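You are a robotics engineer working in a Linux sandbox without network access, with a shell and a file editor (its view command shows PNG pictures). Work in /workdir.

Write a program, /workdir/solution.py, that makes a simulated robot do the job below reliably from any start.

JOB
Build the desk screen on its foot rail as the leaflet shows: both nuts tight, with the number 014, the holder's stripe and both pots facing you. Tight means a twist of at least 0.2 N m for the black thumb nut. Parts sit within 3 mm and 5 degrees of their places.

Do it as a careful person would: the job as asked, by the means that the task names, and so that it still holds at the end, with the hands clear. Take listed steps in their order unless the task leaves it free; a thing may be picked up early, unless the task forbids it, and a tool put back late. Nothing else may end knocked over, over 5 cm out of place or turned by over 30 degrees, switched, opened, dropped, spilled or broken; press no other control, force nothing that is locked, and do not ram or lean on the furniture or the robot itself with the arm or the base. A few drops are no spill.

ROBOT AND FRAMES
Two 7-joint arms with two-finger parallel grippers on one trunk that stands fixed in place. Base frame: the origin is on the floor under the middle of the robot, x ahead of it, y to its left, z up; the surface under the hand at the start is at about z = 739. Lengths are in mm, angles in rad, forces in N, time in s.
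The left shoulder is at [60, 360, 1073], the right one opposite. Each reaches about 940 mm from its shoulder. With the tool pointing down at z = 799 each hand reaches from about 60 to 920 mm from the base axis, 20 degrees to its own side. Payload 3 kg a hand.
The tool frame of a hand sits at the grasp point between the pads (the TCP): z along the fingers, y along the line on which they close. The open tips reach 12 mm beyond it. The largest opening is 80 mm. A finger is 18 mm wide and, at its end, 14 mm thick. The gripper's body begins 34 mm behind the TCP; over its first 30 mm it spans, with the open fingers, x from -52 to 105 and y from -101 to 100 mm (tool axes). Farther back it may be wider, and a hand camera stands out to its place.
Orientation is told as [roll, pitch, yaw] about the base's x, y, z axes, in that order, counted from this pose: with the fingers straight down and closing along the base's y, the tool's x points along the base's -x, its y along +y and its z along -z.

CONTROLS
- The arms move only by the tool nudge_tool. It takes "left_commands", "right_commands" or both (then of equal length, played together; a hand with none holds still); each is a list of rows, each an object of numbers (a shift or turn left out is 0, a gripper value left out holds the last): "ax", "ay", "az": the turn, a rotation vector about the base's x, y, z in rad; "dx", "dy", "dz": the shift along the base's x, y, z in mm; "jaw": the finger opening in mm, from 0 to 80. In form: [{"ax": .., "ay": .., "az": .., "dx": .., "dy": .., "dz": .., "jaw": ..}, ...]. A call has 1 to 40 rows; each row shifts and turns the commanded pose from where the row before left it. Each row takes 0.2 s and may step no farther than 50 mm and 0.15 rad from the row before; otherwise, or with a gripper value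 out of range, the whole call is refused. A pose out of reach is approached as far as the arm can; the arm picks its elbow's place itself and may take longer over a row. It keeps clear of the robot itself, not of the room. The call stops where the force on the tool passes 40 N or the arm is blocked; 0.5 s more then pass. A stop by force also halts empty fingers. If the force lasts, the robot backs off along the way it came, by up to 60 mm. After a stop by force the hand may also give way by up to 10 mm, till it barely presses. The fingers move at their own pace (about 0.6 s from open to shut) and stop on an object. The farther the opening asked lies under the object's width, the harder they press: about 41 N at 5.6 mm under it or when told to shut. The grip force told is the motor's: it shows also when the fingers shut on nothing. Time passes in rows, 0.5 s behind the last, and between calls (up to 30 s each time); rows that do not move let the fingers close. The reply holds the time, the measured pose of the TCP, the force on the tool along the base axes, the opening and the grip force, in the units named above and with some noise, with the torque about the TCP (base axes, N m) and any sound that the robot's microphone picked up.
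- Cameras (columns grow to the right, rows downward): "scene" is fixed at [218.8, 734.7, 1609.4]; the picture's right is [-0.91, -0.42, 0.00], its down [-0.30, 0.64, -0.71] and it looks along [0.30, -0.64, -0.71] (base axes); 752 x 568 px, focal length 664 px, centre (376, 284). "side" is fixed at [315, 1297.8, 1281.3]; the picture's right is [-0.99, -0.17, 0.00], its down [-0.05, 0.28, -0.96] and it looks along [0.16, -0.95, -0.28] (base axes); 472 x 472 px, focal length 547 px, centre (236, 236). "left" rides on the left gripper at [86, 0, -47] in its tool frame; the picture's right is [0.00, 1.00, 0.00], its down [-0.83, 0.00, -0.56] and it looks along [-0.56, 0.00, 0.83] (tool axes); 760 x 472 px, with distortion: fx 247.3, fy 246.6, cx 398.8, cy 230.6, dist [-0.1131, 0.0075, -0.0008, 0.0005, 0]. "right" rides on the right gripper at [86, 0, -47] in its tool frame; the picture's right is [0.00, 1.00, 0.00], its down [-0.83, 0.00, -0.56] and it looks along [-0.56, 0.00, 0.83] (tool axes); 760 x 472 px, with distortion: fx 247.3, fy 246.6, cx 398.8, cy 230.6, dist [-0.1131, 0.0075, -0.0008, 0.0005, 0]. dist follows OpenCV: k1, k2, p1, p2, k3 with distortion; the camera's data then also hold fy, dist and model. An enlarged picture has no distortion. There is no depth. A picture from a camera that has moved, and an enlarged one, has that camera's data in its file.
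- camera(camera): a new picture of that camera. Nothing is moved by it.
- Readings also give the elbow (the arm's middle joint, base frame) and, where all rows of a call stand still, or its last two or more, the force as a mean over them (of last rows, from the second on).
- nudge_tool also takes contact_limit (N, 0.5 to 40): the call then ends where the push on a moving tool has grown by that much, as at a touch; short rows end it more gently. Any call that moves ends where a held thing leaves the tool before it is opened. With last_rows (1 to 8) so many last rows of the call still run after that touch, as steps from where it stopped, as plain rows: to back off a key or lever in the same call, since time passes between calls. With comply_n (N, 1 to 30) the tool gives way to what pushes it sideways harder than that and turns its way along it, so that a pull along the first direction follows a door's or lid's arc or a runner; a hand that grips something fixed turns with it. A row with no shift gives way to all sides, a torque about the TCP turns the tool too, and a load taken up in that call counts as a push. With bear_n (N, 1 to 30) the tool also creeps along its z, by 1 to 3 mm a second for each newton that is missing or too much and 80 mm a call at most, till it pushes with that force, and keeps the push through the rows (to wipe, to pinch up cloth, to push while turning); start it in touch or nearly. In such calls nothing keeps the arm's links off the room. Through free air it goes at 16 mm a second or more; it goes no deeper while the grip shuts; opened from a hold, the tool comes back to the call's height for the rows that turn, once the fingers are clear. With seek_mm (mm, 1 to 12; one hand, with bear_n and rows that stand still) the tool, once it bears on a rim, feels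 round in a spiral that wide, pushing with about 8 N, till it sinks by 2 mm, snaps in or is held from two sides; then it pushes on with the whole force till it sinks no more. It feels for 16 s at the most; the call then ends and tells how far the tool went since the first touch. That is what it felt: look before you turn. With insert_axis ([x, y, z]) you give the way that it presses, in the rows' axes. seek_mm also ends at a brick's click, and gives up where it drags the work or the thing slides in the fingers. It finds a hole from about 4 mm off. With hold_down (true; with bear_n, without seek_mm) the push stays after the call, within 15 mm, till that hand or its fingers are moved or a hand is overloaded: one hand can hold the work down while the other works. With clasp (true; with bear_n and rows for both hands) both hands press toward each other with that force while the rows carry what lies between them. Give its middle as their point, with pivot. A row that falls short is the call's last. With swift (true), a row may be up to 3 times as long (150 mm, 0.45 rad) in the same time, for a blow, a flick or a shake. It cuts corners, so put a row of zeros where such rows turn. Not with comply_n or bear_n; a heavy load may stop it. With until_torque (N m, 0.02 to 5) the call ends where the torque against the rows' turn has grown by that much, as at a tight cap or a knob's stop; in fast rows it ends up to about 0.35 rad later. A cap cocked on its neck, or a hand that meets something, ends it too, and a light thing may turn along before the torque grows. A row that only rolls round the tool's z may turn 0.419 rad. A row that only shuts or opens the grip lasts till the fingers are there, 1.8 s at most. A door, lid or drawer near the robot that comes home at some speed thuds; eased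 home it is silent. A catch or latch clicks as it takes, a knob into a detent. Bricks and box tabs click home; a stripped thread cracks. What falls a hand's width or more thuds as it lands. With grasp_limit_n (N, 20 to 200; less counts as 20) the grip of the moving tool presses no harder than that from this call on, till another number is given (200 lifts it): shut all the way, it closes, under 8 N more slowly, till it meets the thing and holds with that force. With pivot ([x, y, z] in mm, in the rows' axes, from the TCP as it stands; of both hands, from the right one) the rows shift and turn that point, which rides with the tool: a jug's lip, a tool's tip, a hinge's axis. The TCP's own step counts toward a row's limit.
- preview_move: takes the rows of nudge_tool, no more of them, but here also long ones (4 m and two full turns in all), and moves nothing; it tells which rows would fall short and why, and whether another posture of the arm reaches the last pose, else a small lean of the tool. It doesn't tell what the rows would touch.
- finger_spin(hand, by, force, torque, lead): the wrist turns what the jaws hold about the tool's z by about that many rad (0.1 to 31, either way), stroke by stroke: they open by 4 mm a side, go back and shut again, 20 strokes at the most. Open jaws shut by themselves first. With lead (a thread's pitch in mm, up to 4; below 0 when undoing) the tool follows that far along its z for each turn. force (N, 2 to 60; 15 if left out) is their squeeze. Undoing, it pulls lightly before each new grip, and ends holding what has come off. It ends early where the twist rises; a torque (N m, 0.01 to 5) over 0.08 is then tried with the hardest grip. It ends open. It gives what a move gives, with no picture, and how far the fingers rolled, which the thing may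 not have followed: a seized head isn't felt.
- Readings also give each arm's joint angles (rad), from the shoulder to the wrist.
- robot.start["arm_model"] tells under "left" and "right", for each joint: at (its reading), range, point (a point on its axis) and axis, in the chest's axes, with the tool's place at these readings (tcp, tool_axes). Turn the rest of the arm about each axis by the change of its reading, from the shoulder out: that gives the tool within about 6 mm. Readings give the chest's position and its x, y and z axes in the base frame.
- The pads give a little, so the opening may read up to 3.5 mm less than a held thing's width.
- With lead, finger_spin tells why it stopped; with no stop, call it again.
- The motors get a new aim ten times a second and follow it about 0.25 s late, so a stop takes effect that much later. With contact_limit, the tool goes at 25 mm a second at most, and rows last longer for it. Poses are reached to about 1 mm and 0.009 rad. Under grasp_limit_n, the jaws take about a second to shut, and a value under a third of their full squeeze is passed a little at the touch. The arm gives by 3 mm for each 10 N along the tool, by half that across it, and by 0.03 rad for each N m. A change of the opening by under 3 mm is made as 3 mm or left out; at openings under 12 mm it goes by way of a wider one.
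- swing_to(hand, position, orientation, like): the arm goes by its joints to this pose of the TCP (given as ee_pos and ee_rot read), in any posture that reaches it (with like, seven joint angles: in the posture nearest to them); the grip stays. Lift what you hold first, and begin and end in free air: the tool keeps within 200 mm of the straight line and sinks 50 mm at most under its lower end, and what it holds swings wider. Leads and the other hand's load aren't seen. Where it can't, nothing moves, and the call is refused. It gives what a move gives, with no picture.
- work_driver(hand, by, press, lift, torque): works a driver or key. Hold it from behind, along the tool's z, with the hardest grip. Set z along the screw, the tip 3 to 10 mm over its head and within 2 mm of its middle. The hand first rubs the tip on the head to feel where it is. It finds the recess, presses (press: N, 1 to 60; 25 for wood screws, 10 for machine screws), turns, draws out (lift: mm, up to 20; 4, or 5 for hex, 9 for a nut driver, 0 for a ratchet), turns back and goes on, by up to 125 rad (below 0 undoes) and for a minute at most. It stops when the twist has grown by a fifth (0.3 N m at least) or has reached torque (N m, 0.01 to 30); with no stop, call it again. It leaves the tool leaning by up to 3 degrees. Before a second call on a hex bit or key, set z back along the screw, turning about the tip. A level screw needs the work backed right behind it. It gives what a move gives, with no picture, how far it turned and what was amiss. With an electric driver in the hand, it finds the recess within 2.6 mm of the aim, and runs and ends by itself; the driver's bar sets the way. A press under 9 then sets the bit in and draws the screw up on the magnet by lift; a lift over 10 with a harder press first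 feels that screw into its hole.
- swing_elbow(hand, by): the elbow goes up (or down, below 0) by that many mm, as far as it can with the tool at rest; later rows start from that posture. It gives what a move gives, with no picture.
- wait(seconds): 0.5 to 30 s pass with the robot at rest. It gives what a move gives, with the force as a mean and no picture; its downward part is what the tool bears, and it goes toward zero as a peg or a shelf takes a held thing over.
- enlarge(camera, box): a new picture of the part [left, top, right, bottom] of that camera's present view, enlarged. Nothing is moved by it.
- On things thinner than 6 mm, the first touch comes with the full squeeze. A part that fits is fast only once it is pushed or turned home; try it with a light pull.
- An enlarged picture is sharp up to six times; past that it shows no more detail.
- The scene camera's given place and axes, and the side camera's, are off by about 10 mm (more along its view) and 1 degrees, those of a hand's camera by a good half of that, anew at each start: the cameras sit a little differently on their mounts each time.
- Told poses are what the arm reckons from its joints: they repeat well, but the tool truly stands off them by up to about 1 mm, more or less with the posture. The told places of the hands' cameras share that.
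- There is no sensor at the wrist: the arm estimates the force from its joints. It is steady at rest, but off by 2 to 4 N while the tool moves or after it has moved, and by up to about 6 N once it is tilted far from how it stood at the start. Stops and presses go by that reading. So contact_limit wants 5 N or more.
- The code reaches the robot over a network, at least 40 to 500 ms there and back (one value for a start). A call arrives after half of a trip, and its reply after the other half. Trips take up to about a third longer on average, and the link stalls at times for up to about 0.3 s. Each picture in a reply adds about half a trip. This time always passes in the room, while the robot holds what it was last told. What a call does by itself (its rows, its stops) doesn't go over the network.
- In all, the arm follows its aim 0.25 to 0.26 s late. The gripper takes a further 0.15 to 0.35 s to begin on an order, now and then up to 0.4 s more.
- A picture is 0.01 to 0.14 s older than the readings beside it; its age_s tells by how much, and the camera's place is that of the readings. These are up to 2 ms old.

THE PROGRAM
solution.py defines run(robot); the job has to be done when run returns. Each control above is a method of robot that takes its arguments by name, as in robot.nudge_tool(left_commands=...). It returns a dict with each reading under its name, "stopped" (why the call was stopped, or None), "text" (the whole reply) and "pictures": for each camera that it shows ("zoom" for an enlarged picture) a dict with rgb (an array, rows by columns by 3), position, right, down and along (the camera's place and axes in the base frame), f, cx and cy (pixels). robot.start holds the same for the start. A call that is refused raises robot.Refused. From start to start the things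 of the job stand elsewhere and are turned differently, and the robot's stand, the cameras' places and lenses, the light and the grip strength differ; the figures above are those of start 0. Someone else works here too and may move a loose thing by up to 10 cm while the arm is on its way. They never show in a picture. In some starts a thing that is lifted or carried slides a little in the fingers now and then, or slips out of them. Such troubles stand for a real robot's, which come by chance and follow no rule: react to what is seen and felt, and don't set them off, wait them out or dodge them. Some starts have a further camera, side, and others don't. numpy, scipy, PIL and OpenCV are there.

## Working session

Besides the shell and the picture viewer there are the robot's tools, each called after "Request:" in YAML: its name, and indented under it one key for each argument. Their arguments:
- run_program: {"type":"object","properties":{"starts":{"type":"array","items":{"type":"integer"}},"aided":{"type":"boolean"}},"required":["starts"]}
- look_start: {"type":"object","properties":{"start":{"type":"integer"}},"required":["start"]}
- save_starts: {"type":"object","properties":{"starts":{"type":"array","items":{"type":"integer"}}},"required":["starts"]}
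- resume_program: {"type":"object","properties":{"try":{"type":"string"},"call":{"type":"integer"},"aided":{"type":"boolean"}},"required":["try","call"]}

Start 0 reads:
t: 0.0
left_ee_pos: [531.1, 105.2, 1114.9]
left_ee_rot: [0.0, 0.002, 0.0]
left_ft_force: [0.0, 0.0, 0.0]
left_torque: [0.0, 0.0, 0.0]
left_gripper_width: 80.2
left_grip_force: 0.1
left_joint angles: [0.386, -0.066, 0.108, 2.032, 0.009, 1.176, 0.49]
left_elbow: [112.8, 328.9, 1394.0]
right_ee_pos: [488.2, -301.4, 1057.7]
right_ee_rot: [0.003, -0.004, 0.0]
right_ft_force: [0.0, 0.0, 0.0]
right_torque: [0.0, 0.0, 0.0]
right_gripper_width: 80.2
right_grip_force: 0.0
right_joint angles: [0.052, -0.335, 0.079, 2.464, 0.033, 1.007, 0.108]
right_elbow: [32.9, -355.0, 1398.1]
chest position: [-0.0, -0.1, 1072.9]
chest axes: [[1.0, 0.0, 0.0], [0.0, 1.0, 0.0], [0.0, 0.0, 1.0]]
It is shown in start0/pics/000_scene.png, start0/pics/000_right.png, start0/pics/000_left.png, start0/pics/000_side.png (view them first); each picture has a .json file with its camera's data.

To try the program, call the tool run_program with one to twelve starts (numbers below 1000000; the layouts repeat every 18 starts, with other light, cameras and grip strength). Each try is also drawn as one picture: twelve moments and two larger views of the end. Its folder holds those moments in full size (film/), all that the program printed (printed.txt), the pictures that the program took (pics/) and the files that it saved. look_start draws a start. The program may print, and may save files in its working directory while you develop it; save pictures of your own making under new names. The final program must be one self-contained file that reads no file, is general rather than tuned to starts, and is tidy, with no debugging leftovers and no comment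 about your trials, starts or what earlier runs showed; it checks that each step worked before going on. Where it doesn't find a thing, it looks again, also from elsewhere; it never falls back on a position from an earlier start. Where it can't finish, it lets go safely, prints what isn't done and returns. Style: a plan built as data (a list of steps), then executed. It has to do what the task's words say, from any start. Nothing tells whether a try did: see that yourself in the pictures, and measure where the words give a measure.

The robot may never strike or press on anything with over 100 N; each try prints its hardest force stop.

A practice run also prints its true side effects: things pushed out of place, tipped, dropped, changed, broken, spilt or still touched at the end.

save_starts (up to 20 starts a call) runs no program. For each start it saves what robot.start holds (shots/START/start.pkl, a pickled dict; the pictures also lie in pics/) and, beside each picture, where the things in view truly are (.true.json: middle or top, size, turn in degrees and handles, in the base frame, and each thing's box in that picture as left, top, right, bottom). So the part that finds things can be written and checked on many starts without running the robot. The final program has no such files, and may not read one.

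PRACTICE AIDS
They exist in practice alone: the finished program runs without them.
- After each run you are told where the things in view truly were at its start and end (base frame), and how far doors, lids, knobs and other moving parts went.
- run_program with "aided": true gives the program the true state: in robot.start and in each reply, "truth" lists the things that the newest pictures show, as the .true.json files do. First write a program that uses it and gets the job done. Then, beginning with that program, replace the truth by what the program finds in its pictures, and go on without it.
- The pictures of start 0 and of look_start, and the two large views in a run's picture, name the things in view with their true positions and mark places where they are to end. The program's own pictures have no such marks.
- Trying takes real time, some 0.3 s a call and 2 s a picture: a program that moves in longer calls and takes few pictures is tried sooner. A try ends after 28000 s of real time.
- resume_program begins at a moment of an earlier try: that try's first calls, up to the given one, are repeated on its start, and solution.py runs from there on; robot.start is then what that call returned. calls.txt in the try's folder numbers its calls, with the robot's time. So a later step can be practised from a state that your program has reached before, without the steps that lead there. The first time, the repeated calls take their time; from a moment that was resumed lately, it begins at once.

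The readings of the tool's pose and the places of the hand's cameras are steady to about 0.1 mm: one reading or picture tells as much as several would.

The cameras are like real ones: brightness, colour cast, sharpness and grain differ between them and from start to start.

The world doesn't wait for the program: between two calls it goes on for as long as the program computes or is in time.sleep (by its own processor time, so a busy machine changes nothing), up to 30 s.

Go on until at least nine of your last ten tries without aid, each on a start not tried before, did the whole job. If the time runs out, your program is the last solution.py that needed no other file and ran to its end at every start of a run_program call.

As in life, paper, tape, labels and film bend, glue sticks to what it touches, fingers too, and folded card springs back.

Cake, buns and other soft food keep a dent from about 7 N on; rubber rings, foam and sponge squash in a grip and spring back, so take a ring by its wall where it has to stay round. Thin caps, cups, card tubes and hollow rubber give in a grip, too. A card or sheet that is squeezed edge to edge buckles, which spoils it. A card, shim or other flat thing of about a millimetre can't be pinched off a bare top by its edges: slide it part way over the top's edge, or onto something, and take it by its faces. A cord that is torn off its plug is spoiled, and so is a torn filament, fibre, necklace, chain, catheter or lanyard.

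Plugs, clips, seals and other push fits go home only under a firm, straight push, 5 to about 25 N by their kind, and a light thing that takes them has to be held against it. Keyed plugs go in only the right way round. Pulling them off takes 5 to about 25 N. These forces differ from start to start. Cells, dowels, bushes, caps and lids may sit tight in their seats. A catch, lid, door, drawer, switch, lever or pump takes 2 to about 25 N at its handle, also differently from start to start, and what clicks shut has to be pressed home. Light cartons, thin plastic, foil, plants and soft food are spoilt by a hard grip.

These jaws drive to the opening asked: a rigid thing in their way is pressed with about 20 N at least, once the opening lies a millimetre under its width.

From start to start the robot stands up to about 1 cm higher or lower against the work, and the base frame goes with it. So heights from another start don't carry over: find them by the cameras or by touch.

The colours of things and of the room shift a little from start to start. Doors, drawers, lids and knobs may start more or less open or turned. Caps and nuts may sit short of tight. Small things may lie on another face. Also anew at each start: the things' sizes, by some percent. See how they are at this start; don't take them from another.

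```bash
cd /workdir; ls -laR . | head -50; for f in start0/pics/*.json; do echo $f; cat $f; echo; done; nproc; free -g; python3 -V
```

```text
.:
total 16
drwxr-xr-x  4 agent agent 4096 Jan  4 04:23 .
drwxr-xr-x 22 root  root  4096 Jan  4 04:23 ..
drwxr-xr-x  2 agent agent 4096 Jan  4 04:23 pics
drwxr-xr-x  3 agent agent 4096 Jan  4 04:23 start0

./pics:
total 8
drwxr-xr-x 2 agent agent 4096 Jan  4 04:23 .
drwxr-xr-x 4 agent agent 4096 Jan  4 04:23 ..

./start0:
total 12
drwxr-xr-x 3 agent agent 4096 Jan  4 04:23 .
drwxr-xr-x 4 agent agent 4096 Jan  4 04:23 ..
drwxr-xr-x 2 agent agent 4096 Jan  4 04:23 pics

./start0/pics:
total 1952
drwxr-xr-x 2 agent agent   4096 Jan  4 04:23 .
drwxr-xr-x 3 agent agent   4096 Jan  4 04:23 ..
-rw-r--r-- 1 agent agent    273 Jan  1  1970 000_left.json
-rw-r--r-- 1 agent agent 483807 Jan  1  1970 000_left.png
-rw-r--r-- 1 agent agent    273 Jan  1  1970 000_right.json
-rw-r--r-- 1 agent agent 513154 Jan  1  1970 000_right.png
-rw-r--r-- 1 agent agent    196 Jan  1  1970 000_scene.json
-rw-r--r-- 1 agent agent 604173 Jan  1  1970 000_scene.png
-rw-r--r-- 1 agent agent    197 Jan  1  1970 000_side.json
-rw-r--r-- 1 agent agent 363698 Jan  1  1970 000_side.png
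start0/pics/000_left.json
{"position": [446.1, 105.0, 1163.3], "right": [-0.001, 1.0, -0.0017], "down": [0.8266, 0.0017, 0.5628], "along": [0.5628, -0.0008, -0.8266], "f": 247.3, "cx": 398.8, "cy": 230.6, "fy": 246.6, "dist": [-0.1131, 0.0075, -0.0008, 0.0005, 0], "model": "radial", "age_s": 0.035}
start0/pics/000_right.json
{"position": [402.4, -301.3, 1104.0], "right": [-0.0014, 1.0, 0.0014], "down": [0.8247, 0.0003, 0.5655], "along": [0.5655, 0.0019, -0.8247], "f": 247.3, "cx": 398.8, "cy": 230.6, "fy": 246.6, "dist": [-0.1131, 0.0075, -0.0008, 0.0005, 0], "model": "radial", "age_s": 0.044}
start0/pics/000_scene.json
{"position": [218.8, 734.7, 1609.4], "right": [-0.9052, -0.425, 0.0], "down": [-0.3013, 0.6415, -0.7055], "along": [0.2998, -0.6386, -0.7088], "f": 663.9, "cx": 376.0, "cy": 284.0, "age_s": 0.083}
start0/pics/000_side.json
{"position": [315.0, 1297.8, 1281.3], "right": [-0.9858, -0.1676, 0.0], "down": [-0.0472, 0.2775, -0.9596], "along": [0.1609, -0.946, -0.2815], "f": 547.0, "cx": 236.0, "cy": 236.0, "age_s": 0.098}
2
               total        used        free      shared  buff/cache   available
Mem:               3           0           3           0           0           3
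Swap:              0           0           0
Python 3.13.15
```

View /workdir/start0/pics/000_scene.png

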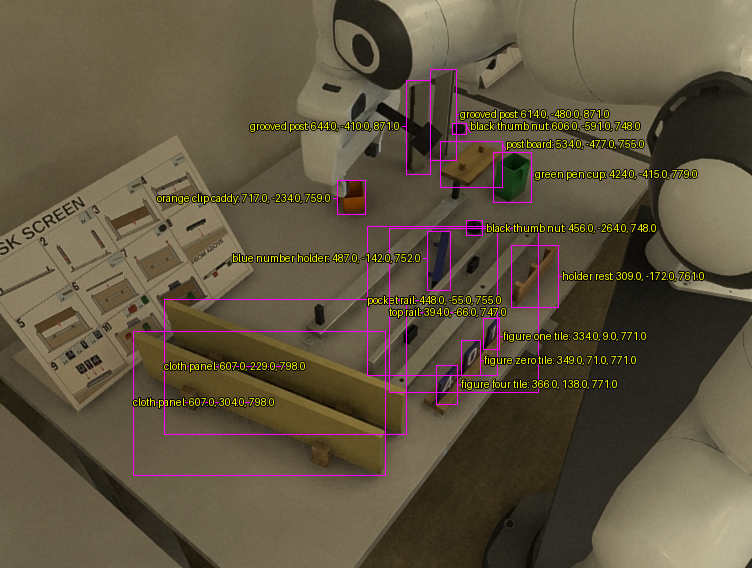

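View /workdir/start0/pics/000_right.png

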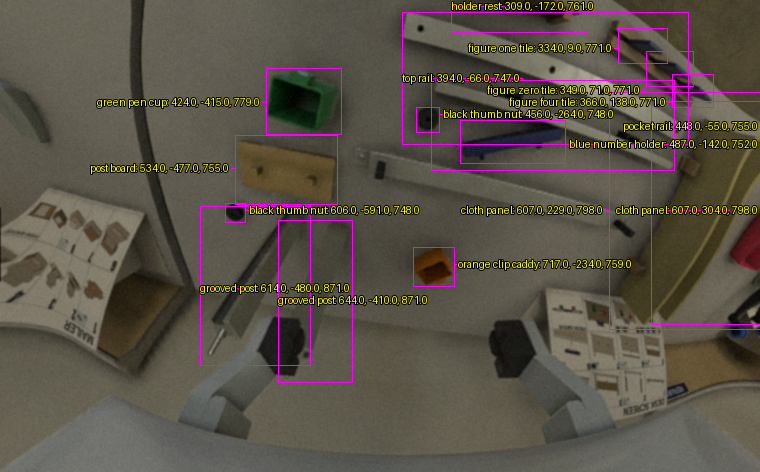

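View /workdir/start0/pics/000_left.png

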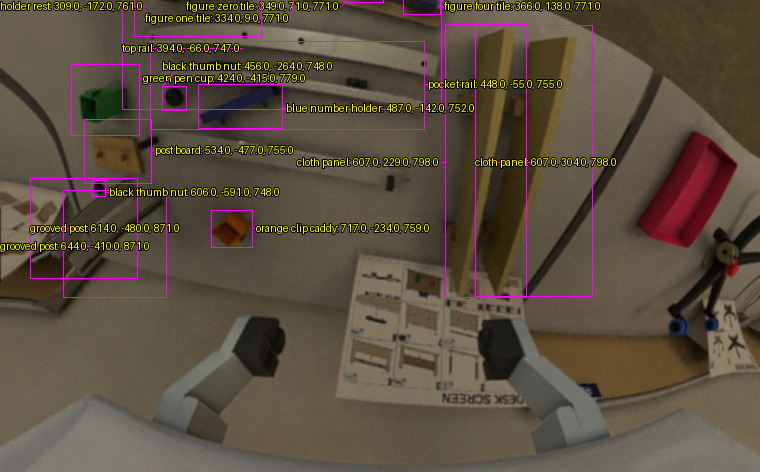

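View /workdir/start0/pics/000_side.png

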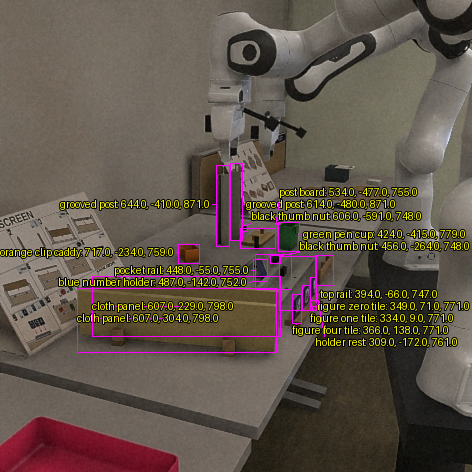

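Request:
save_starts:
  starts: [0,1,2,3,4,5,6,7,8,9,10,11,12,13,14,15,16,17]

```text
shots/0: start.pkl, pics/000_scene.true.json, pics/000_right.true.json, pics/000_left.true.json, pics/000_side.true.json
shots/1: start.pkl, pics/000_scene.true.json, pics/000_right.true.json, pics/000_left.true.json, pics/000_side.true.json
shots/2: start.pkl, pics/000_scene.true.json, pics/000_right.true.json, pics/000_left.true.json, pics/000_side.true.json
shots/3: start.pkl, pics/000_scene.true.json, pics/000_right.true.json, pics/000_left.true.json, pics/000_side.true.json
shots/4: start.pkl, pics/000_scene.true.json, pics/000_right.true.json, pics/000_left.true.json, pics/000_side.true.json
shots/5: start.pkl, pics/000_scene.true.json, pics/000_right.true.json, pics/000_left.true.json, pics/000_side.true.json
shots/6: start.pkl, pics/000_scene.true.json, pics/000_right.true.json, pics/000_left.true.json, pics/000_side.true.json
shots/7: start.pkl, pics/000_scene.true.json, pics/000_right.true.json, pics/000_left.true.json, pics/000_side.true.json
shots/8: start.pkl, pics/000_scene.true.json, pics/000_right.true.json, pics/000_left.true.json, pics/000_side.true.json
shots/9: start.pkl, pics/000_scene.true.json, pics/000_right.true.json, pics/000_left.true.json, pics/000_side.true.json
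shots/10: start.pkl, pics/000_scene.true.json, pics/000_right.true.json, pics/000_left.true.json, pics/000_side.true.json
shots/11: start.pkl, pics/000_scene.true.json, pics/000_right.true.json, pics/000_left.true.json, pics/000_side.true.json
shots/12: start.pkl, pics/000_scene.true.json, pics/000_right.true.json, pics/000_left.true.json, pics/000_side.true.json
shots/13: start.pkl, pics/000_scene.true.json, pics/000_right.true.json, pics/000_left.true.json, pics/000_side.true.json
shots/14: start.pkl, pics/000_scene.true.json, pics/000_right.true.json, pics/000_left.true.json, pics/000_side.true.json
shots/15: start.pkl, pics/000_scene.true.json, pics/000_right.true.json, pics/000_left.true.json, pics/000_side.true.json
shots/16: start.pkl, pics/000_scene.true.json, pics/000_right.true.json, pics/000_left.true.json, pics/000_side.true.json
shots/17: start.pkl, pics/000_scene.true.json, pics/000_right.true.json, pics/000_left.true.json, pics/000_side.true.json
```

```bash
cd /workdir; ls -la shots/0 shots/0/pics; cat shots/0/pics/000_scene.true.json; echo; python3 -c "
import pickle
s=pickle.load(open('shots/0/start.pkl','rb'))
for k,v in s.items():
    if k=='pictures':
        for c,p in v.items(): print(c,{a:(b.shape if a=='rgb' else b) for a,b in p.items()})
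    else: print(k,v)
"; pip list 2>/dev/null
```

```text
shots/0:
total 4024
drwxr-xr-x  3 agent agent    4096 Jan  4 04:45 .
drwxr-xr-x 20 agent agent    4096 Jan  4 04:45 ..
drwxr-xr-x  2 agent agent    4096 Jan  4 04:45 pics
-rw-r--r--  1 agent agent 4107283 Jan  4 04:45 start.pkl

shots/0/pics:
total 1976
drwxr-xr-x 2 agent agent   4096 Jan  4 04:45 .
drwxr-xr-x 3 agent agent   4096 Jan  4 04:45 ..
-rw-r--r-- 1 agent agent    273 Jan  1  1970 000_left.json
-rw-r--r-- 1 agent agent 481623 Jan  1  1970 000_left.png
-rw-r--r-- 1 agent agent   2783 Jan  1  1970 000_left.true.json
-rw-r--r-- 1 agent agent    273 Jan  1  1970 000_right.json
-rw-r--r-- 1 agent agent 516506 Jan  1  1970 000_right.png
-rw-r--r-- 1 agent agent   2790 Jan  1  1970 000_right.true.json
-rw-r--r-- 1 agent agent    196 Jan  1  1970 000_scene.json
-rw-r--r-- 1 agent agent 607759 Jan  1  1970 000_scene.png
-rw-r--r-- 1 agent agent   2798 Jan  1  1970 000_scene.true.json
-rw-r--r-- 1 agent agent    197 Jan  1  1970 000_side.json
-rw-r--r-- 1 agent agent 365290 Jan  1  1970 000_side.png
-rw-r--r-- 1 agent agent   2798 Jan  1  1970 000_side.true.json
{"time_s": 0.0, "things": [{"name": "grooved post", "centre": [614.0, -480.0, 871.0], "size": [34.0, 25.0, 263.0], "yaw": 180.0, "tilt": 0, "foot_top_z": [739.0, 1002.0], "box": [430, 69, 456, 160]}, {"name": "grooved post", "centre": [644.0, -410.0, 871.0], "size": [34.0, 25.0, 263.0], "yaw": 63.0, "tilt": 0, "foot_top_z": [739.0, 1002.0], "box": [406, 80, 430, 174]}, {"name": "cloth panel", "centre": [607.0, 304.0, 798.0], "size": [414.0, 13.0, 101.0], "yaw": 0.0, "tilt": 0, "foot_top_z": [748.0, 849.0], "box": [133, 331, 385, 475]}, {"name": "cloth panel", "centre": [607.0, 229.0, 798.0], "size": [414.0, 13.0, 101.0], "yaw": 0.0, "tilt": 0, "foot_top_z":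 [748.0, 849.0], "box": [164, 299, 406, 434]}, {"name": "pocket rail", "centre": [448.0, -55.0, 755.0], "size": [414.0, 24.0, 32.0], "yaw": -101.0, "tilt": 0, "foot_top_z": [739.0, 771.0], "box": [367, 226, 497, 375]}, {"name": "green pen cup", "centre": [424.0, -415.0, 779.0], "size": [59.0, 55.0, 80.0], "yaw": 70.0, "tilt": 0, "foot_top_z": [739.0, 819.0], "box": [493, 152, 531, 202]}, {"name": "orange clip caddy", "centre": [717.0, -234.0, 759.0], "size": [59.0, 55.0, 40.0], "yaw": -57.0, "tilt": 0, "foot_top_z": [739.0, 780.0], "box": [337, 180, 365, 214]}, {"name": "top rail", "centre": [394.0, -66.0, 747.0], "size": [473.0, 28.0, 15.0], "yaw": -101.0, "tilt": 0, "foot_top_z": [739.0, 754.0], "box": [389, 228, 538, 392]}, {"name": "blue number holder", "centre": [487.0, -142.0, 752.0], "size": [140.0, 25.0, 29.0], "yaw": -76.0, "tilt": 90, "foot_top_z": [739.0, 765.0], "box": [427, 231, 450, 290]}, {"name": "figure zero tile", "centre": [349.0, 71.0, 771.0], "size": [38.0, 6.0, 55.0], "yaw": -104.0, "tilt": 0, "foot_top_z": [744.0, 799.0], "box": [461, 340, 480, 375]}, {"name": "figure one tile", "centre": [334.0, 9.0, 771.0], "size": [28.0, 6.0, 55.0], "yaw": -104.0, "tilt": 0, "foot_top_z": [744.0, 799.0], "box": [483, 318, 499, 349]}, {"name": "figure four tile", "centre": [366.0, 138.0, 771.0], "size": [42.0, 6.0, 55.0], "yaw": -104.0, "tilt": 0, "foot_top_z": [744.0, 799.0], "box": [436, 365, 457, 404]}, {"name": "black thumb nut", "centre": [456.0, -264.0, 748.0], "size": [30.0, 30.0, 17.0], "yaw": -9.0, "tilt": 0, "foot_top_z": [739.0, 756.0], "box": [466, 220, 482, 235]}, {"name": "black thumb nut", "centre": [606.0, -591.0, 748.0], "size": [30.0, 30.0, 17.0], "yaw": 126.0, "tilt": 0, "foot_top_z": [739.0, 756.0], "box": [452, 123, 466, 134]}, {"name": "post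 board", "centre": [534.0, -477.0, 755.0], "size": [148.0, 74.0, 32.0], "yaw": -102.0, "tilt": 0, "foot_top_z": [739.0, 771.0], "box": [440, 141, 502, 187]}, {"name": "holder rest", "centre": [309.0, -172.0, 761.0], "size": [148.0, 42.0, 17.0], "yaw": -102.0, "tilt": 90, "foot_top_z": [739.0, 782.0], "box": [511, 245, 558, 307]}]}
stopped None
text t: 0.0
left_ee_pos: [531.1, 105.2, 1114.9]
left_ee_rot: [0.0, 0.002, 0.0]
left_ft_force: [0.0, 0.0, 0.0]
left_torque: [0.0, 0.0, 0.0]
left_gripper_width: 80.2
left_grip_force: 0.1
left_joint angles: [0.386, -0.066, 0.108, 2.032, 0.009, 1.176, 0.49]
left_elbow: [112.8, 328.9, 1394.0]
right_ee_pos: [488.2, -301.4, 1057.7]
right_ee_rot: [0.003, -0.004, 0.0]
right_ft_force: [0.0, 0.0, 0.0]
right_torque: [0.0, 0.0, 0.0]
right_gripper_width: 80.2
right_grip_force: 0.0
right_joint angles: [0.052, -0.335, 0.079, 2.464, 0.033, 1.007, 0.108]
right_elbow: [32.9, -355.0, 1398.1]
chest position: [-0.0, -0.1, 1072.9]
chest axes: [[1.0, 0.0, 0.0], [0.0, 1.0, 0.0], [0.0, 0.0, 1.0]]
t 0.0
left_ee_pos [531.1, 105.2, 1114.9]
left_ee_rot [0.0, 0.002, 0.0]
left_ft_force [0.0, 0.0, 0.0]
left_torque [0.0, 0.0, 0.0]
left_gripper_width 80.2
left_grip_force 0.1
left_joint angles [0.386, -0.066, 0.108, 2.032, 0.009, 1.176, 0.49]
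left_elbow [112.8, 328.9, 1394.0]
right_ee_pos [488.2, -301.4, 1057.7]
right_ee_rot [0.003, -0.004, 0.0]
right_ft_force [0.0, 0.0, 0.0]
right_torque [0.0, 0.0, 0.0]
right_gripper_width 80.2
right_grip_force 0.0
right_joint angles [0.052, -0.335, 0.079, 2.464, 0.033, 1.007, 0.108]
right_elbow [32.9, -355.0, 1398.1]
chest position [-0.0, -0.1, 1072.9]
chest axes [[1.0, 0.0, 0.0], [0.0, 1.0, 0.0], [0.0, 0.0, 1.0]]
scene {'position': array([ 218.8,  734.7, 1609.4]), 'right': array([-0.9052, -0.425 ,  0.    ]), 'down': array([-0.3013,  0.6415, -0.7055]), 'along': array([ 0.2998, -0.6386, -0.7088]), 'f': 663.9, 'cx': 376.0, 'cy': 284.0, 'age_s': 0.083, 'rgb': (568, 752, 3)}
right {'position': array([ 402.4, -301.3, 1104. ]), 'right': array([-0.0014,  1.    ,  0.0014]), 'down': array([8.247e-01, 3.000e-04, 5.655e-01]), 'along': array([ 0.5655,  0.0019, -0.8247]), 'f': 247.3, 'cx': 398.8, 'cy': 230.6, 'fy': 246.6, 'dist': array([-0.1131,  0.0075, -0.0008,  0.0005,  0.    ]), 'model': 'radial', 'age_s': 0.044, 'rgb': (472, 760, 3)}
left {'position': array([ 446.1,  105. , 1163.3]), 'right': array([-0.001 ,  1.    , -0.0017]), 'down': array([0.8266, 0.0017, 0.5628]), 'along': array([ 5.628e-01, -8.000e-04, -8.266e-01]), 'f': 247.3, 'cx': 398.8, 'cy': 230.6, 'fy': 246.6, 'dist': array([-0.1131,  0.0075, -0.0008,  0.0005,  0.    ]), 'model': 'radial', 'age_s': 0.035, 'rgb': (472, 760, 3)}
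side {'position': array([ 315. , 1297.8, 1281.3]), 'right': array([-0.9858, -0.1676,  0.    ]), 'down': array([-0.0472,  0.2775, -0.9596]), 'along': array([ 0.1609, -0.946 , -0.2815]), 'f': 547.0, 'cx': 236.0, 'cy': 236.0, 'age_s': 0.098, 'rgb': (472, 472, 3)}
arm_model {'left': {'at': [0.38572, -0.06562, 0.10769, 2.03121, 0.00785, 1.1767, 0.49061], 'range': [[-2.86234, 2.86234], [-1.72788, 1.72788], [-2.86234, 2.86234], [0.10472, 3.03687], [-2.86234, 2.86234], [-0.57596, 3.12414], [-3.64774, 2.07694]], 'point': [[60.0, 360.0, 0.0], [60.0, 360.0, 0.0], [40.8, 367.8, 315.3], [113.3, 328.8, 320.7], [453.6, 146.4, 249.0], [453.6, 146.4, 249.0], [531.2, 105.0, 141.9]], 'axis': [[0.0, 0.0, -1.0], [0.3763, 0.9265, 0.0], [0.0608, -0.0247, -0.9978], [0.4735, 0.8808, 0.0071], [-0.8142, 0.4346, 0.385], [0.4708, 0.8822, -0.0003], [0.001, -0.0002, 1.0]], 'slides': [False, False, False, False, False, False, False], 'tcp': [531.1, 105.0, 41.9], 'tool_axes': [[-1.0, -0.0005, 0.001], [-0.0005, 1.0, 0.0002], [-0.001, 0.0002, -1.0]]}, 'right': {'at': [0.05271, -0.33493, 0.07871, 2.4651, 0.03368, 1.00758, 0.10838], 'range': [[-2.86234, 2.86234], [-1.72788, 1.72788], [-2.86234, 2.86234], [0.10472, 3.03687], [-2.86234, 2.86234], [-0.57596, 3.12414], [-3.64774, 2.07694]], 'point': [[60.0, -360.0, 0.0], [60.0, -360.0, 0.0], [-43.7, -365.5, 298.4], [33.5, -354.9, 325.5], [400.1, -311.6, 191.3], [400.1, -311.6, 191.3], [487.8, -301.7, 84.6]], 'axis': [[0.0, 0.0, 1.0], [-0.0527, 0.9986, 0.0], [-0.3283, -0.0173, 0.9444], [-0.1267, 0.9916, -0.0258], [0.842, 0.0937, -0.5313], [-0.1089, 0.9941, 0.0027], [0.0027, 0.003, -1.0]], 'slides': [False, False, False, False, False, False, False], 'tcp': [488.1, -301.4, -15.4], 'tool_axes': [[-1.0, -0.0007, -0.0027], [-0.0007, 1.0, 0.003], [0.0027, 0.003, -1.0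]]}}
```

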